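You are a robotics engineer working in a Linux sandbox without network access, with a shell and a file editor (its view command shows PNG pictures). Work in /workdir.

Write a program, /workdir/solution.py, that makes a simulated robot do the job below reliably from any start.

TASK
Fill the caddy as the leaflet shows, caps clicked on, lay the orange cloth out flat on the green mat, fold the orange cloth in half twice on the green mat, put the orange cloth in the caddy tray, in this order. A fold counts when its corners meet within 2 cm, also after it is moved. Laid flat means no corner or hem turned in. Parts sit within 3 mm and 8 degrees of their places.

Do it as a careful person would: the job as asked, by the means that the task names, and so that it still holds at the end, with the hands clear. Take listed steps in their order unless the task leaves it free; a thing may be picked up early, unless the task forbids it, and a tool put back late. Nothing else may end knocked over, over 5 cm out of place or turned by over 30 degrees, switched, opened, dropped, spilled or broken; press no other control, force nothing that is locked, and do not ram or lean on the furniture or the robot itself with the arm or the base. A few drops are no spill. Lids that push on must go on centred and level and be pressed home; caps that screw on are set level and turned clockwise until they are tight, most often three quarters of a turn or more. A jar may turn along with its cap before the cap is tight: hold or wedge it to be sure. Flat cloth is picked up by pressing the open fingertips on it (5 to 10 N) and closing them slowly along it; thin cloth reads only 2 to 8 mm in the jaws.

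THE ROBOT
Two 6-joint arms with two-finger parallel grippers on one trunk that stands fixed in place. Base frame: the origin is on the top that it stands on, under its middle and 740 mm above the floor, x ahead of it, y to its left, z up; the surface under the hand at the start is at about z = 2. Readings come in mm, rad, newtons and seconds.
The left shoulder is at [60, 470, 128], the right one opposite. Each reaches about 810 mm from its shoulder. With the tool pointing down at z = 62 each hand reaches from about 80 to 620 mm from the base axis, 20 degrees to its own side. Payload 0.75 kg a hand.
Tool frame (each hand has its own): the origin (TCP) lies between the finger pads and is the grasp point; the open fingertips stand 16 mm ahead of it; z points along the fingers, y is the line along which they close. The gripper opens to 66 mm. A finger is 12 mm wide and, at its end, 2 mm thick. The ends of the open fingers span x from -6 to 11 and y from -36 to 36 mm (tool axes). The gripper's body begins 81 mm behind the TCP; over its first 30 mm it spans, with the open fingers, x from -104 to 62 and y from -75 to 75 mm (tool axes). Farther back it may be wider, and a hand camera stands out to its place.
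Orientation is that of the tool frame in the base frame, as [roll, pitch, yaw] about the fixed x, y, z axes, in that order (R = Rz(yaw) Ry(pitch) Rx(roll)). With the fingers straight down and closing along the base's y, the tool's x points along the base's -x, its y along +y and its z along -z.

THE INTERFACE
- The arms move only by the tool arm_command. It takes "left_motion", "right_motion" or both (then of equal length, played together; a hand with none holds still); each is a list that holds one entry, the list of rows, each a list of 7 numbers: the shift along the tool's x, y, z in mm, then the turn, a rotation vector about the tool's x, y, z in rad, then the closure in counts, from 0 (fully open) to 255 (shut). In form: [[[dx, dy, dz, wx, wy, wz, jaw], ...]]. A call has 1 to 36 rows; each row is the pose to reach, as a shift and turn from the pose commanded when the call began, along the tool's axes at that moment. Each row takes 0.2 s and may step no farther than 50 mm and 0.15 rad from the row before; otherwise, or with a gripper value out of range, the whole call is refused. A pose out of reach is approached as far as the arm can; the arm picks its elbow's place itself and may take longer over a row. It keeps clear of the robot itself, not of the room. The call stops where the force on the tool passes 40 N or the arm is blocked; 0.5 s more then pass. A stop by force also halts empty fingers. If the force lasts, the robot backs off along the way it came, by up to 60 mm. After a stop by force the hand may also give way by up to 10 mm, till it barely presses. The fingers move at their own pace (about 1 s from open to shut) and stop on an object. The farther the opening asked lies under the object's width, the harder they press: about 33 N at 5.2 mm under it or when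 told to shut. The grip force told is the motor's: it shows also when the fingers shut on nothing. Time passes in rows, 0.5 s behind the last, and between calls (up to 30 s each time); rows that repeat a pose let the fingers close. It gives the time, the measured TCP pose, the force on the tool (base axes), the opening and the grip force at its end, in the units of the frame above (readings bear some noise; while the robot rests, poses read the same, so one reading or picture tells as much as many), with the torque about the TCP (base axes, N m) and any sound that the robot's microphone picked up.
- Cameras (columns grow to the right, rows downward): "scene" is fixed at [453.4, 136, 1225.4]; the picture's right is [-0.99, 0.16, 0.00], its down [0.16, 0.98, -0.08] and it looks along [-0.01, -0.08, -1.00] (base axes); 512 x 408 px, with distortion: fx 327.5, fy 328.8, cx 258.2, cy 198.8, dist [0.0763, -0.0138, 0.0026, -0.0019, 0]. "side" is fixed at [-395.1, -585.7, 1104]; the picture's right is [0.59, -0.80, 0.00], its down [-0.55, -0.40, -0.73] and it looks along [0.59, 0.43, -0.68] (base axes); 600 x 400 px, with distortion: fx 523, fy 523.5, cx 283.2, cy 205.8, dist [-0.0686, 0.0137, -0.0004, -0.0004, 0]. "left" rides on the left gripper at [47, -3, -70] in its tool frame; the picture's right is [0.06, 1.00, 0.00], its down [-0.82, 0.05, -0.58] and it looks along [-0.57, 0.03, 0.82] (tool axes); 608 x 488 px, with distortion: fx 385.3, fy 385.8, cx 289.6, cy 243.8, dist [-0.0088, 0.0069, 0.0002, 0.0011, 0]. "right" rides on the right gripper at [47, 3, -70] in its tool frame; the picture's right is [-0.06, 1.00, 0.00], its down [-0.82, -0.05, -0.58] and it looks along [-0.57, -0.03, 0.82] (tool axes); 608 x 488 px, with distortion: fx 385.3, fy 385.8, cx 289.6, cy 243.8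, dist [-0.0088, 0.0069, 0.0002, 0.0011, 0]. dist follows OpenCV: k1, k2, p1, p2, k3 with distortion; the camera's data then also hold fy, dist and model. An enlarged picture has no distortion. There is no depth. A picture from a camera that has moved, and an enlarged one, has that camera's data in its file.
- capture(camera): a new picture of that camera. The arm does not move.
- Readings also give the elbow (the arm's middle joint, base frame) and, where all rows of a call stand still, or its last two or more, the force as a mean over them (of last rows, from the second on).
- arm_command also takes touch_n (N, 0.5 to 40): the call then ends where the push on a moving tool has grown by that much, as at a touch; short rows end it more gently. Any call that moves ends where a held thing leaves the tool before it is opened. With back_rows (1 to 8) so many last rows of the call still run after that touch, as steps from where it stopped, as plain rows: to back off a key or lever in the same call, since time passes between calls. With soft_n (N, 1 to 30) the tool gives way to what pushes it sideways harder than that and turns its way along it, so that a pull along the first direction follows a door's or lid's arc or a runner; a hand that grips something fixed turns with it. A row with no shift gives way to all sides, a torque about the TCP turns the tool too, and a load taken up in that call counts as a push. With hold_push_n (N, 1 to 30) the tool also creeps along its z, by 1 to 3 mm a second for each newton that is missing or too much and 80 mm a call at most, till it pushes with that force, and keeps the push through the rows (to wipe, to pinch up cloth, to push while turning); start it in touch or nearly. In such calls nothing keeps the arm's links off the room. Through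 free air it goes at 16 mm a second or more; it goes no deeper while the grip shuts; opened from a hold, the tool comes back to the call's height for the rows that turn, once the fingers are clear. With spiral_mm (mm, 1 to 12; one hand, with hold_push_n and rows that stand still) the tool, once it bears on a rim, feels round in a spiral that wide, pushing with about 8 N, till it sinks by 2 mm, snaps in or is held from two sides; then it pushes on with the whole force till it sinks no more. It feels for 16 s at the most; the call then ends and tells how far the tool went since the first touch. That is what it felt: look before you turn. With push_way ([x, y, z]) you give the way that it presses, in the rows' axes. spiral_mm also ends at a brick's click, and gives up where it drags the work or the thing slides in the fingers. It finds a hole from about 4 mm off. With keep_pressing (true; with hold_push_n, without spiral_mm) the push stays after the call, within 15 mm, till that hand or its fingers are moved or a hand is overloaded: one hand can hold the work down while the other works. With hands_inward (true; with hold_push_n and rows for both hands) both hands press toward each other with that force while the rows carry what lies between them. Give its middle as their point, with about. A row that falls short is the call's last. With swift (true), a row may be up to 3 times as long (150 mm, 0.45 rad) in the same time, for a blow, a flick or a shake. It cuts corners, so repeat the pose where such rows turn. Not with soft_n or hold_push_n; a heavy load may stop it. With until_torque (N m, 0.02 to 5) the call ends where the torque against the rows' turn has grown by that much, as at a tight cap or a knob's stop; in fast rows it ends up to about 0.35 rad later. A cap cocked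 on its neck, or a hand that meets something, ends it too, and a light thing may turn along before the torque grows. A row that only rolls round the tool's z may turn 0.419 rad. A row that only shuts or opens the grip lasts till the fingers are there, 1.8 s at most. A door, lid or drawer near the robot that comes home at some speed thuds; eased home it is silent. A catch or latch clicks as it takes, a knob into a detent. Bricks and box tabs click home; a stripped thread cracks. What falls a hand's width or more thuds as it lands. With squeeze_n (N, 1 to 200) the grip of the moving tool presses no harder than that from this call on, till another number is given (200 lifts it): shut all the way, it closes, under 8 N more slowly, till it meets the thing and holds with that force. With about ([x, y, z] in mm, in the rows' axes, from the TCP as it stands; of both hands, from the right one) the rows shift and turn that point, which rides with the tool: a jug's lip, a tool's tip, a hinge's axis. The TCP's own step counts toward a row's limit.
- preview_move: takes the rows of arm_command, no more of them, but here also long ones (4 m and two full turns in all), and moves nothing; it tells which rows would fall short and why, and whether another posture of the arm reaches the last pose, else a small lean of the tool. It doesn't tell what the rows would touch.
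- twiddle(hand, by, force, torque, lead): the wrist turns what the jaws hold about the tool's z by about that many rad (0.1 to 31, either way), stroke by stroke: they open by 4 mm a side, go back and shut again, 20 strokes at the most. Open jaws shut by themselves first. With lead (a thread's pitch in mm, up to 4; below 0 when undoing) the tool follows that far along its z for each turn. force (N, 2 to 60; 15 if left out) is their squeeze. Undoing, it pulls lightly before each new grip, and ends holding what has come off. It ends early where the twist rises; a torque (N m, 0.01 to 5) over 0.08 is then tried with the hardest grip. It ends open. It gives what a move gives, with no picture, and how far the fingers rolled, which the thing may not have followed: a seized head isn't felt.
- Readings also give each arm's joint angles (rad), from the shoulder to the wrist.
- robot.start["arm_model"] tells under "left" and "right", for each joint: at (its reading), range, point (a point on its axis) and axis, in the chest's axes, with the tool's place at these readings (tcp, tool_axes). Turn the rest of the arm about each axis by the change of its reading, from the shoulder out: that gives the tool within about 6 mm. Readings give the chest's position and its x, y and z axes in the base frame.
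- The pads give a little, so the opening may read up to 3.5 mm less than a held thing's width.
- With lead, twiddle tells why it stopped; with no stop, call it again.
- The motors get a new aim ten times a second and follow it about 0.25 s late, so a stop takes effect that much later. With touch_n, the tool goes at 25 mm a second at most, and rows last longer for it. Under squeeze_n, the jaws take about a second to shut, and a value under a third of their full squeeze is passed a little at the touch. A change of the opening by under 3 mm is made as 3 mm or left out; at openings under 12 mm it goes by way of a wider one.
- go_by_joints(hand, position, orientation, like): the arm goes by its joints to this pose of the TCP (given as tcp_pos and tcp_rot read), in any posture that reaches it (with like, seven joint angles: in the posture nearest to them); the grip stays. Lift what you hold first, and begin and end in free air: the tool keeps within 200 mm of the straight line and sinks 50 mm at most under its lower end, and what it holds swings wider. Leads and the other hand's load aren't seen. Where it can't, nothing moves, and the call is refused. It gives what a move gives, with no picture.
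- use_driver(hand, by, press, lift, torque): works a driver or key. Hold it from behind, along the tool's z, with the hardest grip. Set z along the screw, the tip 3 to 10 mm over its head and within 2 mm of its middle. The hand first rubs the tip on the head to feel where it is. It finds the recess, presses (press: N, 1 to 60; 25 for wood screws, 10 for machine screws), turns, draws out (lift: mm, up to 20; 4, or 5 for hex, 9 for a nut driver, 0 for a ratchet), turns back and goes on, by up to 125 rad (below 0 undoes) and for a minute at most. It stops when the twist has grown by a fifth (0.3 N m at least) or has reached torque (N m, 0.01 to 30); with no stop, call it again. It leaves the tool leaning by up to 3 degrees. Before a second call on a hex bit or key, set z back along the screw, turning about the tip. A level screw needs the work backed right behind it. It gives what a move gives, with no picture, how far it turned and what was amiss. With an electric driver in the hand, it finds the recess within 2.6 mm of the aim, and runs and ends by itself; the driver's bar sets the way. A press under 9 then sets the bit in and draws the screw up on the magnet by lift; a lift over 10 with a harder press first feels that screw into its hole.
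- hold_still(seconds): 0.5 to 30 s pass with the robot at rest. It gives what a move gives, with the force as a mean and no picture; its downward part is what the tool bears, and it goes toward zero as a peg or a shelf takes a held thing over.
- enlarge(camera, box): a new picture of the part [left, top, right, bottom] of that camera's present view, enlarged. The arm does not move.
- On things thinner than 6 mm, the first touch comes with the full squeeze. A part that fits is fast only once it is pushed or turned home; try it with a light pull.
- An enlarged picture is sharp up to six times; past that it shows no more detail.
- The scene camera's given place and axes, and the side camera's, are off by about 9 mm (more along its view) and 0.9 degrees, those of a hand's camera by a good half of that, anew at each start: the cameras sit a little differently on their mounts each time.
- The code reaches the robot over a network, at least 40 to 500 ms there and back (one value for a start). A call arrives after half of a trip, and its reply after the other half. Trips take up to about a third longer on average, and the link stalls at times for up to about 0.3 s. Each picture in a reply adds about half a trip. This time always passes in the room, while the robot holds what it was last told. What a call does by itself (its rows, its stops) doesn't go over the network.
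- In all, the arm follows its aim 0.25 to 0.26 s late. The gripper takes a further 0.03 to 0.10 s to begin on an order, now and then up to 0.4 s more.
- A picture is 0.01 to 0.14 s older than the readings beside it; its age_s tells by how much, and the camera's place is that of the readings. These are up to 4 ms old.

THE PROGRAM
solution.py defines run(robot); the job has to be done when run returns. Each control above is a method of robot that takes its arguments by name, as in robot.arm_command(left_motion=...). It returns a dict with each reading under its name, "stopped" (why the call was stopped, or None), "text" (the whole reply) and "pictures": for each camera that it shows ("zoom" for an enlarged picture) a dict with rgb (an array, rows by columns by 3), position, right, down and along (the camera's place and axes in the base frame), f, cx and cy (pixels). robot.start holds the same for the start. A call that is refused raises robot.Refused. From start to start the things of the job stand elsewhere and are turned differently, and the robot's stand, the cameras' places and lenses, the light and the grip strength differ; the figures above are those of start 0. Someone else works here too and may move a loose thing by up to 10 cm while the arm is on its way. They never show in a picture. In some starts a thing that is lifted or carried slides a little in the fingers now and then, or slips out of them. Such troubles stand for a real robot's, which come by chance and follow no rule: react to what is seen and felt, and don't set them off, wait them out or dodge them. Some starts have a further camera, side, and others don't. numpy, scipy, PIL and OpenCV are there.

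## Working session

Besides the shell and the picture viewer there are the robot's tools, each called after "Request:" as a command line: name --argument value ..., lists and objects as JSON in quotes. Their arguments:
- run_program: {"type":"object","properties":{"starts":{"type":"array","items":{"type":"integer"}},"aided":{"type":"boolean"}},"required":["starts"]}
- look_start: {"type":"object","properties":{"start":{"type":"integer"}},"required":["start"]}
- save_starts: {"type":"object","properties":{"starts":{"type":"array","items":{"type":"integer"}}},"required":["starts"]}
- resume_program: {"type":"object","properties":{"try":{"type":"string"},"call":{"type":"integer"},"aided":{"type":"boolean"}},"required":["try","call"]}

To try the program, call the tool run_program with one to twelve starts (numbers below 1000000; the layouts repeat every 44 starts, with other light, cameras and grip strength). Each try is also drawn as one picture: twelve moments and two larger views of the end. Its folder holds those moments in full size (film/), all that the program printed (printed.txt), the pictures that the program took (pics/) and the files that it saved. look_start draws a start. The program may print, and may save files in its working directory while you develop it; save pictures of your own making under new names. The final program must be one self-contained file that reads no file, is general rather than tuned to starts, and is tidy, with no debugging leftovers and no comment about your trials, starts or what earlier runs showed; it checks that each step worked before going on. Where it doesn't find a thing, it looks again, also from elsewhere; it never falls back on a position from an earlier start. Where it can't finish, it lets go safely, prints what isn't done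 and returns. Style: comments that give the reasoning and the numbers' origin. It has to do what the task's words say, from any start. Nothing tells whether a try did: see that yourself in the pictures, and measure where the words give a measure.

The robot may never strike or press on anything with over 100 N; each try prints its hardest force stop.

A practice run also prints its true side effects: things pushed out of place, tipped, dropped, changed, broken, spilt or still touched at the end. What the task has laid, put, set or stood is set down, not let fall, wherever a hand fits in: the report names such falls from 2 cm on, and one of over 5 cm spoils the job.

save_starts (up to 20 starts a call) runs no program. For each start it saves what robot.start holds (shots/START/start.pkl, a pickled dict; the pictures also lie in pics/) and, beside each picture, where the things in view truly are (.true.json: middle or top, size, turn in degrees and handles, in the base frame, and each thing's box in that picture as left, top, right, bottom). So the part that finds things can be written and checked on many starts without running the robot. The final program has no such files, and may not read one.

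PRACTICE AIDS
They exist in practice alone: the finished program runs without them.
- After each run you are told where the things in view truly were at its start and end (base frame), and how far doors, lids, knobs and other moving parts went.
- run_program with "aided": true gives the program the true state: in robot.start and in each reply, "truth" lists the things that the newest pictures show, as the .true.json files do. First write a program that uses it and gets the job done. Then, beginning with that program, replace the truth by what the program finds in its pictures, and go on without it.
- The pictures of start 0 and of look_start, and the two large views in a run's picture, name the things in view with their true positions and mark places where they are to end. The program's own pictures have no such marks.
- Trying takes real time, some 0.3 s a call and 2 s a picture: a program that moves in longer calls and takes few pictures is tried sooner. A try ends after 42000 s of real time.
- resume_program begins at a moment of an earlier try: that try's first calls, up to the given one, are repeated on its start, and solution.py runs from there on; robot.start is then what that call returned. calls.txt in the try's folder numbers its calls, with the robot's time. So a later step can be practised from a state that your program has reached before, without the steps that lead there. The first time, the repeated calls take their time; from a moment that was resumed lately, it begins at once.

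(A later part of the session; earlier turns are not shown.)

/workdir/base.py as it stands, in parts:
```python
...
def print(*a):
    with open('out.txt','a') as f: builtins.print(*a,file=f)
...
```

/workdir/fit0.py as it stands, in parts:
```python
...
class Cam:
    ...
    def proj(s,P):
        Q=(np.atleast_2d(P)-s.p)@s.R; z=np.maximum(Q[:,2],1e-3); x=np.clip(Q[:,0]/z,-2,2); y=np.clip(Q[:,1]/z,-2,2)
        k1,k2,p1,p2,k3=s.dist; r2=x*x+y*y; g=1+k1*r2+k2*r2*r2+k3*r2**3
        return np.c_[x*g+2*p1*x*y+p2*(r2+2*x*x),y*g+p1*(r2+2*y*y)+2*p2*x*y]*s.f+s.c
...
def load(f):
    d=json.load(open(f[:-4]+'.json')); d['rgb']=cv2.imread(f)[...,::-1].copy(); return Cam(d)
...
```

```bash
cd /workdir && ls && cat base.py && cat e3.py
```

```text
base.py
cal.pkl
cal2.pkl
e1.py
e2.py
e3.py
fit0.py
fit1.py
fit2.py
fit3.py
fit4.py
fit5.py
fit6.py
mont.py
pics
runs
shots
solution.py
start0
summ.py
v
import numpy as np, time, pickle, cv2
from scipy.spatial.transform import Rotation as Rot
def rpy2R(r): return Rot.from_euler('xyz', r).as_matrix()
def R2rpy(R): return Rot.from_matrix(R).as_euler('xyz')
def rv(v): return Rot.from_rotvec(v).as_matrix()
def logR(R): return Rot.from_matrix(R).as_rotvec()
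DOWN=np.diag([-1.,1,-1])
def toolR(az,tilt,spin=0):
    return rv([0,0,az])@rv([0,-tilt,0])@DOWN@rv([0,0,spin])
SH={'left':np.array([60,470.,128]),'right':np.array([60,-470.,128])}
def azim(h,p): return np.arctan2(p[1]-SH[h][1],p[0]-SH[h][0])
class Bot:
    def __init__(s,robot):
        s.r=robot; s.last=robot.start; s.log=[]; s.t0=time.time()
        s.cmd={h:s.pose(h) for h in SH}; s.jaw={h:0 for h in SH}
    def pose(s,h): return np.array(s.last[h+'_tcp_pos']),rpy2R(s.last[h+'_tcp_rot'])
    def rec(s,kind,r,**kw):
        if 'left_tcp_pos' in r: s.last=r
        d={k:v for k,v in r.items() if k!='pictures'}
        d['pics']={c:{k:v for k,v in p.items() if k!='rgb'} for c,p in r.get('pictures',{}).items()}
        d.update(kind=kind,wall=time.time()-s.t0,cmd=dict(s.cmd),n=len(s.log)+1,**kw); s.log.append(d)
        return r
    def save(s): pickle.dump((({k:v for k,v in s.r.start.items() if k!='pictures'}),s.log),open('log.pkl','wb'))
    def joints(s,h,p,R,**kw):
        r=s.r.go_by_joints(hand=h,position=[float(v) for v in p],orientation=[float(v) for v in R2rpy(R)],**kw)
        s.cmd[h]=(np.array(p,float),R); return s.rec('joints',r,hand=h)
    def move(s,tg,step=45,turn=0.14,jaw=None,hold=0,**kw):
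        n=1
        for h,(p,R) in tg.items():
            p0,R0=s.cmd[h]; n=max(n,int(np.ceil(np.linalg.norm(p-p0)/step)),int(np.ceil(np.linalg.norm(logR(R0.T@R))/turn)))
        a={}
        for h,(p,R) in tg.items():
            p0,R0=s.cmd[h]; d=R0.T@(np.array(p)-p0); w=logR(R0.T@R)
            if jaw and h in jaw: s.jaw[h]=jaw[h]
            rows=[[*(d*k/n),*(w*k/n),s.jaw[h]] for k in list(range(1,n+1))+[n]*hold]
            a[h+'_motion']=[[[float(x) for x in q] for q in rows]]
            s.cmd[h]=(np.array(p,float),R)
        r=s.r.arm_command(**a,**kw)
        return s.rec('move',r,hands=list(tg))
    def cap(s,c): return s.rec('cap',s.r.capture(camera=c),cam=c)['pictures'][c]
    def zoom(s,c,box): return s.rec('zoom',s.r.enlarge(camera=c,box=[int(v) for v in box]),cam=c)['pictures']['zoom']
    def show(s,h,tag=''):
        p,R=s.pose(h); pc,Rc=s.cmd[h]
        print(f"{len(s.log)} {tag} t={s.last['time_s']} wall={time.time()-s.t0:.0f} p={p.round(1)} p-cmd={(p-pc).round(1)} rot={np.degrees(logR(R@Rc.T)).round(2)} F={s.last[h+'_wrist_force']} w={s.last[h+'_width']} g={s.last[h+'_finger_force']} stop={s.last['stopped']}")
def truth(r,name):
    T=r['truth']; T=T['things'] if isinstance(T,dict) else T
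    return [t for t in T if t['name']==name][0]
def proj(c,P):
    P=np.atleast_2d(P)-c['position']; z=P@c['along']; x=P@c['right']/z; y=P@c['down']/z
    if 'dist' in c:
        k1,k2,p1,p2,k3=c['dist']; r2=x*x+y*y; g=1+k1*r2+k2*r2*r2+k3*r2**3
        x,y=x*g+2*p1*x*y+p2*(r2+2*x*x),y*g+p1*(r2+2*y*y)+2*p2*x*y
    return np.c_[c['f']*x+c['cx'],c.get('fy',c['f'])*y+c['cy']]
def zbox(c,P,half):
    u=proj(c,P)[0]; d=(np.array(P)-c['position'])@c['along']; k=half*c['f']/d; H,W=c['rgb'].shape[:2]
    return [max(0,u[0]-k*W/H),max(0,u[1]-k),min(W,u[0]+k*W/H),min(H,u[1]+k)]
import builtins
def print(*a):
    with open('out.txt','a') as f: builtins.print(*a,file=f)
def corners(b,cam='scene'):
    T=b.last['truth']; c=[t for t in T if t['name']=='orange cloth'][0]
    print('   cloth',c['own_corners'],c['lies_open'],c['top_z']); return np.array(c['own_corners'])
def resync(b,h,sag=(0,0,-8)):
    p,R=b.pose(h); b.cmd[h]=(p-np.array(sag),b.cmd[h][1])
LU,LF,LT,BEND=305.9,300.0,199.7,0.1956
LO=np.array([-3.05,-1.81,0.2,-3.05,-1.83,-3.05]); HI=np.array([3.05,1.22,3.10,3.05,2.19,3.05])
def ik(h,p,R):
    """q: waist (ccw), shoulder, elbow, forearm roll, wrist pitch, wrist roll (own sign convention)"""
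    w=p-LT*R[:,2]-SH[h]; a=np.arctan2(w[1],w[0]); r=np.hypot(w[0],w[1]); d=np.linalg.norm(w)
    c=(d*d-LU*LU-LF*LF)/(2*LU*LF)
    if abs(c)>1: return None
    e=np.arccos(c); up=np.arctan2(w[2],r)+np.arctan2(LF*np.sin(e),LU+LF*np.cos(e))
    F=rv([0,0,a])@rv([0,e-up,0]); M=F.T@R@np.array([[0,0,-1],[0,1,0],[1,0,0.]])
    q3,q4,q5=Rot.from_matrix(M).as_euler('XYX')
    if abs(q3)>np.pi/2: q3,q4,q5=q3-np.pi*np.sign(q3),-q4,q5-np.pi*np.sign(q5)
    q=np.array([a,np.pi/2-up-BEND,e+BEND,q3,q4,q5])
    return q if (q>LO).all() and (q<HI).all() else None
SGN={'left':np.array([-1,1,1,-1,1,-1]),'right':np.ones(6)}
def readq(r,h): return np.array(r[h+'_joint angles'])[[0,1,3,4,5,6]]*SGN[h]
def fk(h,q):
    R0=rv([0,0,q[0]]); R1=R0@rv([0,q[1]+BEND-np.pi/2,0]); R2=R1@rv([0,q[2]-BEND,0]); R3=R2@rv([q[3],0,0]); R4=R3@rv([0,q[4],0]); R5=R4@rv([q[5],0,0])
    e=SH[h]+LU*R1[:,0]; w=e+LF*R2[:,0]; p=w+LT*R5[:,0]
    A=np.array([[0,0,1],R0[:,1],R0[:,1],R2[:,0],R3[:,1],R5[:,0]]); P=np.array([SH[h],SH[h],e,w,w,w])
    return p,R5@np.array([[0,0,1],[0,1,0],[-1,0,0.]]),A,P
def grav(h,q):
    p,R,A,P=fk(h,q); grip=p-90*R[:,2]; g=np.array([0,0,-1e-3])
    ms=[(2,(P[1]+P[2])/2,1.0),(3,(P[2]+P[4])/2,.9),(5,P[4],.3),(6,grip,.8)]
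    return np.array([sum(m*np.cross(c-P[j],g)@A[j] for k,c,m in ms if k>j) for j in range(6)])
CAMZ=np.array([-0.574,0,0.819])
def poses(h,my,n,rng):
    out=[]
    while len(out)<n:
        T=np.array([440,my+320,24.])+rng.normal(size=3)*[20,25,0] if h=='left' else np.array([430,my+230,10.])+rng.normal(size=3)*[40,40,0]
        tilt=rng.uniform(-0.1,0.6); az=azim(h,T)+rng.uniform(-.5,.5)*(tilt>.1); spin=rng.uniform(-1.6,1.6) if (h=='left' and tilt<0.2) else rng.uniform(-.3,.3)
        R=toolR(az,tilt,spin); d=rng.uniform(200,330) if h=='left' else rng.uniform(280,420)
        v=rv(R[:,1]*rng.uniform(0.1,0.35))@R@CAMZ
        p=T-v*d-R@[47,0,-70]
        if p[2]<(140 if h=='left' else 130) or p[1]>470 or p[0]<200 or (h=='left' and np.hypot(*(p-SH[h])[:2])<230): continue
        q=ik(h,p,R)
        if q is None or q[2]<0.5 or q[4]<0.3 or abs(q[3])>1: continue
        out.append((p,R))
    o=[out.pop(0)]
    while out:
        i=np.argmin([np.linalg.norm(p-o[-1][0])/45+np.linalg.norm(logR(R@o[-1][1].T))/.14 for p,R in out]); o.append(out.pop(i))
    return o
def run(robot):
    b=Bot(robot); my=truth(robot.start,'green mat')['top'][1]; rng=np.random.default_rng(1)
    try:
        s=robot.start['pictures']['scene']
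        b.joints('right',np.array([250,-300,250.]),toolR(0.5,0))
        b.joints('left',np.array([300,520,260.]),toolR(0,0))
        for P,r in [((435,my+320,24),100),((337,my+320,10),170),((374,my,0),260),((590,my+280,20),260)]: b.zoom('scene',zbox(s,P,r))
        h='left'
        for k,(p,R) in enumerate(poses(h,my,16,rng)):
            b.move({h:(p,R)}); b.show(h); b.cap(h)
        b.move({h:(np.array([330,my+320,140.]),toolR(-0.3,0.3))}); b.show(h,'side'); c=b.cap(h); b.zoom(h,[140,20,460,276])
        b.move({h:(np.array([400,my+310,130.]),toolR(-0.3,0.5))}); b.show(h,'side'); c=b.cap(h)
        for n in ['screen spray','putty pot','red dust brush','yellow swab tube','teal spray cap','purple pot cap','black tube cap']:
            t=truth(robot.start,n); bx=zbox(c,t['centre'],75)
            if bx[2]-bx[0]>20 and bx[3]-bx[1]>20: b.zoom(h,bx)
        b.move({h:(np.array([400,my+120,200.]),toolR(-0.8,0.0))})
        for j in (0,64,128,192,255):
            b.move({h:b.cmd[h]},jaw={h:j},hold=1); b.show(h,'jaw'); b.cap(h)
        b.move({h:(np.array([300,520,260.]),toolR(0,0))},jaw={h:0})
        h='right'
        for k,(p,R) in enumerate(poses(h,my,10,rng)):
            b.move({h:(p,R)}); b.show(h); b.cap(h)
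    finally: b.save()
```

```bash
cd /workdir && cat fit0.py && cat fit5.py && cat fit6.py && ls runs
```

```text
import numpy as np, cv2, json, pickle, glob, sys
from scipy.spatial.transform import Rotation as Rot
from scipy.ndimage import map_coordinates
from scipy.optimize import least_squares
def rv(v): return Rot.from_rotvec(v).as_matrix()
def logR(R): return Rot.from_matrix(R).as_rotvec()
class Cam:
    def __init__(s,d):
        s.p=np.array(d['position'],float); R=np.array([d['right'],d['down'],d['along']],float).T
        u,_,vt=np.linalg.svd(R); s.R=u@vt
        s.f=np.array([d['f'],d.get('fy',d['f'])]); s.c=np.array([d['cx'],d['cy']]); s.dist=np.array(d.get('dist',[0]*5),float); s.rgb=d.get('rgb')
    def moved(s,x):
        import copy; c=copy.copy(s); c.p=s.p+x[:3]; c.R=rv(x[3:6])@s.R; return c
    def proj(s,P):
        Q=(np.atleast_2d(P)-s.p)@s.R; z=np.maximum(Q[:,2],1e-3); x=np.clip(Q[:,0]/z,-2,2); y=np.clip(Q[:,1]/z,-2,2)
        k1,k2,p1,p2,k3=s.dist; r2=x*x+y*y; g=1+k1*r2+k2*r2*r2+k3*r2**3
        return np.c_[x*g+2*p1*x*y+p2*(r2+2*x*x),y*g+p1*(r2+2*y*y)+2*p2*x*y]*s.f+s.c
    def rays(s,u):
        K=np.array([[s.f[0],0,s.c[0]],[0,s.f[1],s.c[1]],[0,0,1]])
        n=cv2.undistortPoints(np.array(u,float).reshape(-1,1,2),K,s.dist).reshape(-1,2)
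        return np.c_[n,np.ones(len(n))]@s.R.T
    def plane(s,u,z):
        r=s.rays(u); return s.p+r*((z-s.p[2])/r[:,2])[:,None]
def load(f):
    d=json.load(open(f[:-4]+'.json')); d['rgb']=cv2.imread(f)[...,::-1].copy(); return Cam(d)
def seg(a,b,out,step=6):
    a=np.array(a,float);b=np.array(b,float);n=max(2,int(np.linalg.norm(b-a)/step)); P=a+(b-a)*((np.arange(n)+.5)/n)[:,None]
    return P,np.tile((b-a)/np.linalg.norm(b-a),(n,1)),np.tile(np.array(out,float),(n,1))
def circ(c,r,n=32):
    t=np.arange(n)*2*np.pi/n; o=np.c_[np.cos(t),np.sin(t),0*t]
    return np.array(c)+r*o,np.c_[-np.sin(t),np.cos(t),0*t],o
def model(my,cp):
    cy=my+320; E=[]
    for y,r in zip((68,14,-34,-72),(15.6,19.6,7.6,9.6)): E.append((*circ([433,cy+y,24],r),0))
    z=24*(cp[0]<468); E.append((*seg([468,cy-92,z],[468,cy+92,z],[1,0,0]),2))
    z=24*(cp[1]<cy+100); E.append((*seg([215,cy+100,z],[460,cy+100,z],[0,1,0]),2))
    if cp[0]<385: E.append((*seg([402,cy-90,24],[402,cy+90,24],[1,0,0]),0))
    if cp[1]<cy+80: E.append((*seg([215,cy+96,24],[397,cy+96,24],[0,1,0]),0))
    if cp[1]>cy-80: E.append((*seg([215,cy-96,24],[397,cy-96,24],[0,-1,0]),0))
    E.append((*seg([549,my-20,2],[549,my+198,2],[1,0,0]),1))
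    E.append((*seg([480 if cp[1]>cy-100 else 210,my+210,2],[537,my+210,2],[0,1,0]),1))
    E.append((*seg([199,my-198,2],[199,my+198,2],[-1,0,0]),1))
    E.append((*seg([750,my+60,0],[750,my+540,0],[1,0,0],12),0))
    return [np.concatenate([e[i] for e in E]) for i in range(3)]+[np.concatenate([[e[3]]*len(e[0]) for e in E])]
def feats(rgb):
    f=cv2.GaussianBlur(rgb.astype(np.float32),(0,0),1.0); L=np.log(f+8)
    dark=((f.max(2)<62)&(f[...,2]-f[...,0]<12)).astype(np.uint8); dark=cv2.morphologyEx(dark,cv2.MORPH_OPEN,np.ones((7,7)))
    n,l=cv2.connectedComponents(dark); keep=np.setdiff1d(np.r_[l[-1],l[:,0],l[:,-1]],[0]); m=cv2.dilate(np.isin(l,keep).astype(np.uint8),np.ones((11,11)))
    return [f.mean(2)/110,-2*(f[...,1]-f[...,2])/120,(2*f[...,1]-f[...,0]-f[...,2])/60],m
def search(cam,F,m,M,rng):
    P,T,O,K=M; u=cam.proj(P); t=cam.proj(P+T*.5)-u; n=np.c_[-t[:,1],t[:,0]]; n/=np.linalg.norm(n,axis=1)[:,None]+1e-9
    n*=np.sign(((cam.proj(P+O*.5)-u)*n).sum(1))[:,None]
    s=np.arange(-rng-1,rng+1.01,.5); S=u[:,None]+s[None,:,None]*n[:,None]; H,W=m.shape
    ok=(u[:,0]>3)&(u[:,0]<W-4)&(u[:,1]>3)&(u[:,1]<H-4)&((P-cam.p)@cam.R[:,2]>20)
    pr=np.choose(K[:,None],[map_coordinates(f,[S[...,1],S[...,0]],order=1,mode='nearest') for f in F])
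    mm=map_coordinates(m,[S[...,1],S[...,0]],order=0,mode='nearest')
    g=(pr[:,2:]-pr[:,:-2])*(mm[:,1:-1]==0); s=s[1:-1]
    j=np.argmax(np.sqrt(np.maximum(g,0))*(1-.5*(s/rng)**2),1).clip(1,len(s)-2); i=np.arange(len(j))
    a,b,c=g[i,j-1],g[i,j],g[i,j+1]; d=s[j]+.5*np.clip(.5*(a-c)/np.minimum(a-2*b+c,-1e-6),-1,1)
    ok&=(b>.015)&(mm[:,len(s)//2]==0)&(np.abs(d)<rng-.5)
    return ok,u+d[:,None]*n,n
def coarse(cam,F,m,M):
    G=[[cv2.GaussianBlur(cv2.Sobel(f,5,*d)*(m==0),(0,0),2.5) for d in((1,0),(0,1))] for f in F]
    P,T,O,K=M; best=(-1,None); H,W=m.shape
    for roll in np.radians([-4,-2,0,2,4]):
      c=cam.moved(np.r_[0,0,0,cam.R[:,2]*roll]); u=c.proj(P); n=c.proj(P+O)-u; n/=np.linalg.norm(n,axis=1)[:,None]+1e-9
      for ax in np.radians(np.arange(-8,8.1,.5)):
        for ay in np.radians(np.arange(-6,6.1,.5)):
            w=cam.R@[ax,ay,roll]; u=cam.moved(np.r_[0,0,0,w]).proj(P).round().astype(int); ok=(u[:,0]>0)&(u[:,0]<W)&(u[:,1]>0)&(u[:,1]<H); sc=0
            for k in(0,1,2):
                o=ok&(K==k); v=G[k][0][u[o,1],u[o,0]]*n[o,0]+G[k][1][u[o,1],u[o,0]]*n[o,1]; sc+=np.clip(v,-.15,.15).sum()
            if sc>best[0]: best=(sc,w)
    return np.r_[0,0,0,best[1]]
def fit(cam,my,x=None,**kw):
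    F,m=feats(cam.rgb); M=model(my,cam.p,**kw)
    if x is None: x=coarse(cam,F,m,M); R=(14,10,7,5,3,2.5)
    else: R=(3,2.5)
    for rng in R:
        ok,u,n=search(cam.moved(x),F,m,M,rng)
        f=lambda x:np.r_[((cam.moved(x).proj(M[0][ok])-u[ok])*n[ok]).sum(1),x[:3]/15]
        r=least_squares(f,x,loss='soft_l1',f_scale=rng/6,x_scale=[1,1,1,.005,.005,.005]); x=r.x
    return x,ok,u,n,M,r
def draw(cam,M,ok):
    im=cam.rgb[...,::-1].copy()
    for u,o in zip(cam.proj(M[0]),ok): cv2.circle(im,tuple((u*8).astype(int).tolist()),8,(0,255,0) if o else (0,0,255),-1,cv2.LINE_AA,3)
    return im
from fit0 import *
from base import rpy2R
np.set_printoptions(suppress=True,linewidth=200)
D=pickle.load(open('cal.pkl','rb'))
def chain(am,q):
    T=np.eye(3);t=np.zeros(3);A=[];P=[]
    for j in (0,1,3,4,5,6):
        a=np.array(am['axis'][j]);a/=np.linalg.norm(a);p=np.array(am['point'][j])+[0,0,128]
        A.append(T@a);P.append(T@p+t);r=rv(a*(q[j]-am['at'][j])); t=T@(p-r@p)+t; T=T@r
    return np.array(A),np.array(P)
def prep(d):
    h=d['h'];A,P=chain(d['st']['arm_model'][h],d['rd'][h+'_joint angles']); p=np.array(d['rd'][h+'_tcp_pos']);R=rpy2R(d['rd'][h+'_tcp_rot'])
    J=np.r_[np.cross(A,d['cam'].p-P).T,A.T]
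    grip=p-90*R[:,2]; g=np.array([0,0,-1e-3])
    ms=[(2,(P[1]+P[2])/2,1.0),(3,(P[2]+P[4])/2,.9),(5,P[4],.3),(6,grip,.8)]
    tau=np.array([sum(m*np.cross(c-P[j],g)@A[j] for k,c,m in ms if k>j) for j in range(6)])
    d.update(J=J,tau=tau,R=R,p=p,A=A)
def cols(d,kind):
    J=d['J'];R=d['R'];C=[];S=[]
    C.append(J);S+=[.03]*6
    C.append(np.r_[R,np.zeros((3,3))]);S+=[4]*3; C.append(np.r_[np.zeros((3,3)),R]);S+=[.008]*3
    if 'g' in kind: C.append((J*d['tau'])[:,1:5]);S+=[.05,.05,.1,.1]
    if 's' in kind: C.append((J*np.tanh(d['tau']/.01))[:,3:5]);S+=[.02]*2
    if 'b' in kind:
        C.append(np.r_[np.eye(3),np.zeros((3,3))]);S+=[5]*3
        C.append(np.r_[np.cross(np.eye(3),d['cam'].p-[60,470 if d['h']=='left' else -470,0]).T,np.eye(3)][:,:2]);S+=[.01]*2
    if 't' in kind: C.append(np.r_[np.cross(R.T,d['cam'].p-d['p']).T,R]);S+=[.05]*3
    return np.hstack(C),np.array(S)
for d in D:
    prep(d); f=lambda x:((d['cam'].moved(x).proj(d['P'])-d['u'])*d['n']).sum(1); r=f(d['x']); w=1/np.sqrt(1+(r/.4)**2)
    Jx=np.array([(f(d['x']+e*h)-r)/h for e,h in zip(np.eye(6),[.1]*3+[1e-4]*3)]).T*w[:,None]
    d['cov']=np.linalg.inv(Jx.T@Jx+np.diag([1e-3]*3+[1]*3))*1.0+np.diag([.3**2]*3+[.001**2]*3)
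if __name__=='__main__':
  for h in ('left','right'):
   for kind in ('','g','gb','gt','gbt','gsbt'):
    E=[];X=[]
    for s in (0,7,10,21,34,47):
        G=[d for d in D if d['s']==s and d['h']==h and d['res']<.3 and len(d['P'])>110]
        Ws=[np.linalg.cholesky(np.linalg.inv(d['cov'])).T for d in G]; S=cols(G[0],kind)[1]
        A=np.vstack([W@cols(d,kind)[0]*S for W,d in zip(Ws,G)]); y=np.concatenate([W@d['x'] for W,d in zip(Ws,G)])
        z=least_squares(lambda z:np.r_[A@z-y,z],np.zeros(len(S)),loss='soft_l1',f_scale=2).x*S
        E+=[d['x']-cols(d,kind)[0]@z for d in G]; X.append(z/S)
    E=np.array(E);E[:,3:]*=57.3; print(h,kind,len(E),'med',np.median(abs(E),0).round(2),'p90',np.percentile(abs(E),90,0).round(2))
    if kind=='gbt': print(np.array(X).round(1))
from base import *
from builtins import print
import glob
np.set_printoptions(suppress=True,linewidth=200,precision=4)
for d in sorted(glob.glob('runs/007_*'))[:4]:
  st,log=pickle.load(open(d+'/log.pkl','rb'))
  for h in ('left','right'):
    X=[];pq=None;E=[]
    for l in log:
        if l['kind']=='move' and h in l['hands']:
            p=np.array(l[h+'_tcp_pos']);R=rpy2R(l[h+'_tcp_rot']);q=ik(h,p,R);qc=ik(h,*l['cmd'][h]); f=fk(h,readq(l,h)); E.append(f[0]-p)
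            if q is None or qc is None: continue
            _,_,A,P=fk(h,q); tw=np.cross(A,p-P)@l[h+'_wrist_force']*1e-3+A@l[h+'_torque']
            if pq is not None and np.abs(qc-pq).max()>.02: X.append((qc-q,grav(h,q),np.sign(qc-pq)*(abs(qc-pq)>.02),tw))
            pq=qc
    X=np.array(X); print(d,h,len(X),'fk err',np.mean(E,0).round(2),np.std(E,0).round(2))
    o=[];o2=[]
    for j in range(6):
        m=X[:,2,j]!=0; A=np.c_[X[m,1,j],X[m,2,j]]; c=np.linalg.lstsq(A,X[m,0,j],rcond=1e-6)[0]; o.append([*c,np.std(A@c-X[m,0,j])])
        A=np.c_[X[:,1,j],X[:,3,j]]; c=np.linalg.lstsq(A,X[:,0,j],rcond=1e-6)[0]; o2.append([*c,np.std(A@c-X[:,0,j])])
    if h=='left': print(np.c_[np.array(o).T,np.array(o2).T])
004_start10
005_start0
005_start1
005_start3
005_start7
006_start0
006_start3
007_start0
007_start10
007_start21
007_start34
007_start47
007_start7
```

```bash
cd /workdir && cat e2.py && ls shots/0 shots/0/* | head -30 && python3 -c "
import json,glob
f=glob.glob('shots/0/pics/*scene*.true.json')[0]
T=json.load(open(f)); T=T['things'] if isinstance(T,dict) else T
for t in T:
    if t['name'] in ('orange cloth','green mat','caddy tray','screen spray','teal spray cap'): print(t)
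print([t['name'] for t in T])
"; cat runs/006_start0/out.txt | head -30
```

```text
def run(robot):
    b=Bot(robot); h='right'
    try:
        c=np.array(truth(robot.start,'orange cloth')['centre']); my=truth(robot.start,'green mat')['top'][1]
        R=toolR(azim(h,c),0)
        b.joints(h,np.array([c[0]-60,c[1],230]),R); b.show(h); b.cap(h)
        b.move({h:(np.array([c[0],c[1],110]),R)}); b.show(h); b.cap(h)
        b.move({h:(np.array([c[0],c[1],5]),R)},step=5,touch_n=8); b.show(h,'touch'); print(b.last['text'][:300]); b.cap(h); resync(b,h,(0,0,0))
        b.move({h:b.cmd[h]},jaw={h:255},hold=3); b.show(h,'shut'); b.cap(h); corners(b)
        b.move({h:(np.array([c[0],c[1],330]),R)}); b.show(h,'lift'); corners(b)
        P=np.array([330,my,360.]); R=toolR(azim(h,P),0.5)
        b.joints(h,P,R); b.show(h,'mid'); C=corners(b)
        b.joints('left',np.array([215,my+230,200.]),toolR(azim('left',P),1.0)); b.show('left'); C=corners(b)
        b.cap('left'); b.cap(h); s=b.cap('scene'); b.zoom('scene',zbox(s,P-[0,0,150],220)); s=b.cap('side'); b.zoom('side',zbox(s,P-[0,0,150],220))
        for k in (1,-1):
            b.move({h:(P,rv([0,0,k*0.8])@R)}); b.show(h,'turn'); corners(b); b.cap('left')
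    finally: b.save()
shots/0/start.pkl

shots/0:
pics
start.pkl

shots/0/pics:
000_left.json
000_left.png
000_left.true.json
000_right.json
000_right.png
000_right.true.json
000_scene.json
000_scene.png
000_scene.true.json
000_side.json
000_side.png
000_side.true.json
{'name': 'screen spray', 'centre': [521.0, 206.0, 45.0], 'size': [30.0, 30.0, 90.0], 'yaw': 75.0, 'tilt': 0, 'foot_top_z': [0.0, 90.0], 'box': [236, 244, 245, 253]}
{'name': 'teal spray cap', 'centre': [651.0, 364.0, 13.0], 'size': [25.0, 25.0, 25.0], 'yaw': 139.0, 'tilt': 0, 'foot_top_z': [0.0, 25.0], 'box': [208, 295, 216, 303]}
{'name': 'orange cloth', 'centre': [360.0, -372.0, 21.0], 'corners': [[315.0, -261.0, 1.0], [375.0, -459.0, 14.0], [409.0, -458.0, 1.0], [358.0, -261.0, 1.0]], 'top_z': 66.0, 'own_corners': [[334.0, -402.0, 1.0], [409.0, -458.0, 1.0], [375.0, -459.0, 14.0], [321.0, -250.0, 1.0]], 'lies_open': 0.24, 'box': [240, 66, 277, 118]}
{'name': 'green mat', 'top': [374.0, -40.0, 2.0], 'size': [416.0, 346.0], 'yaw': -90.0}
{'name': 'caddy tray', 'top': [306.0, 280.0, 4.0], 'size': [192.0, 192.0], 'yaw': -90.0}
['screen spray', 'putty pot', 'red dust brush', 'yellow swab tube', 'teal spray cap', 'purple pot cap', 'black tube cap', 'orange cloth', 'green mat', 'caddy tray', 'test charger', 'yellow mended phone', 'green mended phone', 'blue mended phone', 'charging lead plug', 'charging lead plug']
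1  t=2.0 wall=5 p=[ 300.2 -370.7  225.4] p-cmd=[ 0.2  1.3 -4.6] rot=[-0.38  1.08 -0.07] F=[5.1, 3.0, 2.8] w=65.9 g=0.0 stop=None
3  t=3.5 wall=10 p=[ 357.  -371.1  109.5] p-cmd=[-3.   0.9 -0.5] rot=[-0.21  0.35 -0.18] F=[-0.1, 0.8, 2.1] w=65.9 g=0.1 stop=None
5 touch t=8.5 wall=52 p=[ 359.7 -370.6   21.3] p-cmd=[-0.3  1.4 16.3] rot=[-0.12  0.08 -0.07] F=[-1.2, -0.2, 3.9] w=65.9 g=0.0 stop=stopped in row 20 (right hand): the force on the tool changed by as much as was asked; the commanded pose now lies on the row's line, as far along as the tool got
time_s: 8.5
left_tcp_pos: [298.4, 743.6, 205.7]
left_tcp_rot: [-3.124, -0.019, -3.138]
left_wrist_force: [-0.9, -0.6, -0.7]
left_torque: [0.0, -0.09, -0.03]
left_width: 65.9
left_finger_force: 0.0
left_joint angles: [-0.852, 0.031, 0.0, 1.609, -0.003, 1.529, -0.85]
left_elbow: [105.0, 521.9, 425.9]

7 shut t=12.1 wall=111 p=[ 360.  -370.7   21.5] p-cmd=[ 0.3 -0.1  0.2] rot=[-0.2  -0.06 -0.07] F=[1.9, 0.4, 1.3] w=3.8 g=33.2 stop=None
   cloth [[332.0, -398.0, 1.0], [400.0, -447.0, 1.0], [362.0, -432.0, 38.0], [321.0, -267.0, 1.0]] 0.21 45.0
9 lift t=14.4 wall=158 p=[ 356.9 -371.1  327.6] p-cmd=[-3.1  0.9 -2.4] rot=[-0.12  0.08 -0.07] F=[-5.2, -0.7, -4.9] w=3.8 g=33.5 stop=None
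   cloth [[326.0, -352.0, 243.0], [401.0, -394.0, 236.0], [347.0, -417.0, 265.0], [334.0, -284.0, 251.0]] 0.15 351.0
10 mid t=16.0 wall=190 p=[330.5 -40.8 348.8] p-cmd=[  0.5  -0.8 -11.2] rot=[-1.45  1.13 -0.16] F=[-5.3, -7.6, -6.0] w=3.8 g=33.0 stop=None
   cloth [[319.0, -17.0, 258.0], [399.0, -8.0, 276.0], [362.0, -62.0, 274.0], [262.0, 17.0, 276.0]] 0.14 372.0
11  t=19.0 wall=247 p=[215.8 191.1 194.7] p-cmd=[ 0.8  1.1 -5.3] rot=[1.12 0.47 0.48] F=[1.6, -3.4, 2.0] w=65.9 g=0.0 stop=None
   cloth [[318.0, -15.0, 260.0], [398.0, -6.0, 276.0], [361.0, -60.0, 274.0], [262.0, 18.0, 277.0]] 0.14 373.0
18 turn t=23.0 wall=330 p=[330.4 -37.3 350.4] p-cmd=[ 0.4  2.7 -9.6] rot=[-1.25  0.77  0.13] F=[-0.2, 1.5, 1.5] w=3.7 g=33.4 stop=None
   cloth [[295.0, -32.0, 267.0], [343.0, 32.0, 286.0], [358.0, -31.0, 279.0], [238.0, -61.0, 284.0]] 0.13 381.0
20 turn t=26.4 wall=389 p=[331.4 -38.7 350.3] p-cmd=[ 1.4  1.3 -9.7] rot=[-1.2   0.61  0.5 ] F=[-1.4, -2.2, -0.6] w=3.5 g=32.5 stop=None
   cloth [[350.0, -13.0, 257.0], [411.0, -64.0, 276.0], [345.0, -82.0, 274.0], [328.0, 41.0, 267.0]] 0.14 372.0
```

View /workdir/start0/pics/000_scene.png

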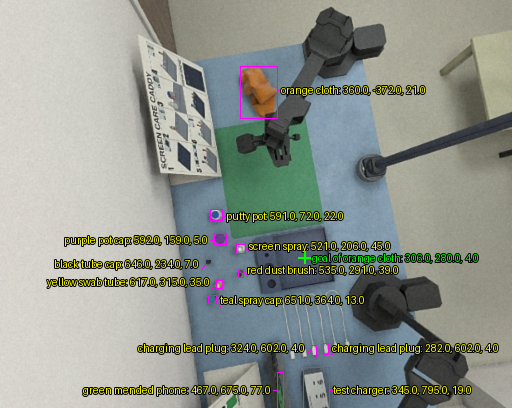

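```bash
cd /workdir && cat shots/0/pics/000_left.json; echo; cat > col.py <<'E'
from fit0 import *
import os
np.set_printoptions(suppress=True,linewidth=200,precision=0)
res={}
for s in sorted(map(int,os.listdir('shots'))):
  T=json.load(open(f'shots/{s}/pics/000_scene.true.json')); T=T['things'] if isinstance(T,dict) else T
  T={t['name']:t for t in T}
  if 'green mat' not in T: print(s,'nomat'); continue
  my=T['green mat']['top'][1]
  for cam in ('scene','left','right'):
    c=load(f'shots/{s}/pics/000_{cam}.png'); H,W=c.rgb.shape[:2]
    for n,(x0,x1,y0,y1,z) in dict(mat=(240,500,my-170,my+170,2),table=(490,730,my+480,my+520,0),table2=(120,170,my-170,my+170,0),caddy=(240,380,my+260,my+380,4),).items():
        P=np.array([[x,y,z] for x in np.linspace(x0,x1,9) for y in np.linspace(y0,y1,9)]); u=c.proj(P).round().astype(int)
        ok=(u[:,0]>0)&(u[:,0]<W)&(u[:,1]>0)&(u[:,1]<H)&((P-c.p)@c.R[:,2]>10)
        v=c.rgb[u[ok,1],u[ok,0]]; v=v[v.max(1)>60]
        if len(v)>30: res.setdefault((n,cam!='scene'),[]).append(np.median(v,0))
    if cam!='left':
        hsv=cv2.cvtColor(c.rgb,cv2.COLOR_RGB2HSV); m=(hsv[...,0]>5)&(hsv[...,0]<22)&(hsv[...,1]>120)&(hsv[...,2]>60)
        if m.sum()>300: res.setdefault(('cloth',cam!='scene'),[]).append(np.median(c.rgb[m],0))
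for k,v in res.items():
    v=np.array(v); hsv=cv2.cvtColor(v.astype(np.uint8)[None],cv2.COLOR_RGB2HSV)[0].astype(float)
    print(k,len(v),'rgb',v.min(0),np.median(v,0),v.max(0),'hsv',hsv.min(0),np.median(hsv,0),hsv.max(0))
E
python3 col.py; python3 - <<'E'
import pickle,numpy as np,os
from scipy.spatial.transform import Rotation as Rot
np.set_printoptions(suppress=True,linewidth=200,precision=3)
for s in (0,1,2,3,5,9):
    d=pickle.load(open(f'/workdir/shots/{s}/start.pkl','rb'))
    c=d['pictures']['left'];R=Rot.from_euler('xyz',d['left_tcp_rot']).as_matrix()
    print(s,R.T@(c['position']-np.array(d['left_tcp_pos'])),R.T@c['along'],R.T@c['right'],c['f'],c['cx'],c['cy'],c['rgb'].shape,d['chest position'],d['arm_model']['left']['point'][1])
print(d['arm_model']['left'], d.keys())
E
```

```text
{"position": [253.0, 742.0, 276.4], "right": [-0.0634, 0.9978, -0.0179], "down": [0.8266, 0.0625, 0.5593], "along": [0.5592, 0.0207, -0.8288], "f": 385.3, "cx": 289.6, "cy": 243.8, "fy": 385.8, "dist": [-0.0088, 0.0069, 0.0002, 0.0011, 0], "model": "radial", "age_s": 0.036}
('mat', False) 50 rgb [59. 97. 70.] [ 79. 132.  96.] [103. 167. 129.] hsv [63. 90. 97.] [ 70. 102. 132.] [ 76. 114. 167.]
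('table', False) 50 rgb [ 83.  96. 103.] [110. 128. 144.] [134. 159. 184.] hsv [ 98.  37. 103.] [103.  58. 144.] [107.  86. 184.]
('table2', False) 50 rgb [105. 118. 130.] [136. 156. 174.] [176. 198. 219.] hsv [ 99.  29. 130.] [103.  54. 174.] [108.  78. 219.]
('caddy', False) 50 rgb [52. 59. 73.] [ 73.  82. 102.] [ 97. 107. 135.] hsv [108.  53.  73.] [110.  72. 102.] [116. 102. 135.]
('cloth', False) 50 rgb [128.  79.  33.] [158.  97.  44.] [224. 148.  81.] hsv [ 13. 163. 128.] [ 14. 184. 158.] [ 16. 195. 224.]
('mat', True) 52 rgb [57. 97. 66.] [ 80. 135.  98.] [112. 180. 131.] hsv [59. 87. 97.] [ 71. 104. 135.] [ 79. 115. 179.]
('cloth', True) 37 rgb [95. 60. 25.] [147.  94.  44.] [201. 127.  67.] hsv [ 13. 161.  95.] [ 14. 184. 147.] [ 16. 197. 201.]
('table', True) 3 rgb [110. 126. 137.] [121. 149. 143.] [151. 152. 180.] hsv [ 23.  14. 137.] [102.  50. 151.] [104.  84. 180.]
('caddy', True) 4 rgb [59. 67. 82.] [69. 76. 94.] [72. 79. 95.] hsv [110.  62.  82.] [112.  68.  94.] [113.  72.  95.]
0 [ 46.644  -2.739 -69.988] [-0.575  0.034  0.818] [0.059 0.998 0.   ] 385.3 289.6 243.8 (488, 608, 3) [0.1, 0.1, 128.0] [60.0, 470.0, 0.0]
1 [ 46.65   -2.317 -70.395] [-0.573  0.034  0.819] [0.06  0.998 0.001] 385.3 289.6 243.8 (488, 608, 3) [-0.2, -0.2, 128.0] [60.0, 470.0, 0.0]
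2 [ 47.344  -2.068 -70.088] [-0.573  0.036  0.818] [ 0.062  0.998 -0.   ] 385.3 289.6 243.8 (488, 608, 3) [0.1, -0.1, 128.0] [60.0, 470.0, 0.0]
3 [ 46.986  -3.621 -70.208] [-0.575  0.034  0.818] [0.061 0.998 0.002] 385.3 289.6 243.8 (488, 608, 3) [-0.2, 0.0, 128.1] [60.0, 470.0, 0.0]
5 [ 48.242  -2.945 -69.793] [-0.575  0.034  0.818] [0.059 0.998 0.   ] 385.3 289.6 243.8 (488, 608, 3) [0.1, -0.0, 128.0] [60.0, 470.0, 0.0]
9 [ 46.809  -2.352 -70.283] [-0.573  0.034  0.819] [ 0.059  0.998 -0.001] 385.3 289.6 243.8 (488, 608, 3) [-0.0, 0.1, 127.9] [60.0, 470.0, 0.0]
{'at': [-0.90513, 0.04922, 0.0, 1.34984, -0.00262, 1.76976, -0.90094], 'range': [[-3.05433, 3.05433], [-1.81514, 1.22173], [0.0, 0.0], [0.03491, 3.10669], [-3.05433, 3.05433], [-1.8326, 2.19911], [-3.05433, 3.05433]], 'point': [[60.0, 470.0, -48.0], [60.0, 470.0, 0.0], [60.0, 470.0, 0.0], [105.9, 528.4, 296.7], [227.6, 683.4, 330.9], [288.4, 760.9, 348.0], [286.4, 758.8, 243.3]], 'axis': [[0.0, 0.0, -1.0], [-0.7865, 0.6176, 0.0], [0.0, 0.0, 0.0], [-0.7865, 0.6176, 0.0], [-0.6085, -0.7749, -0.1708], [-0.7868, 0.6172, 0.0025], [0.0189, 0.0199, 0.9996]], 'slides': [False, False, False, False, False, False, False], 'tcp': [284.7, 756.9, 148.3], 'tool_axes': [[-0.9998, -0.0054, 0.0182], [-0.0057, 0.9998, -0.0198], [-0.0181, -0.0199, -0.9996]]} dict_keys(['stopped', 'text', 'time_s', 'left_tcp_pos', 'left_tcp_rot', 'left_wrist_force', 'left_torque', 'left_width', 'left_finger_force', 'left_joint angles', 'left_elbow', 'right_tcp_pos', 'right_tcp_rot', 'right_wrist_force', 'right_torque', 'right_width', 'right_finger_force', 'right_joint angles', 'right_elbow', 'chest position', 'chest axes', 'pictures', 'arm_model'])
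```

```bash
cd /workdir && python3 - <<'E'
import cv2,numpy as np
ims=[]
for f in ['runs/007_start0/pics/059_left.png','runs/007_start0/pics/068_left.png']:
    im=cv2.imread(f); im=(255*(im/255.)**0.6).astype(np.uint8); ims.append(cv2.resize(im[100:330,40:540],None,fx=2,fy=2,interpolation=cv2.INTER_CUBIC))
cv2.imwrite('v/f.png',np.vstack(ims))
E
```

```text
(no output)
```

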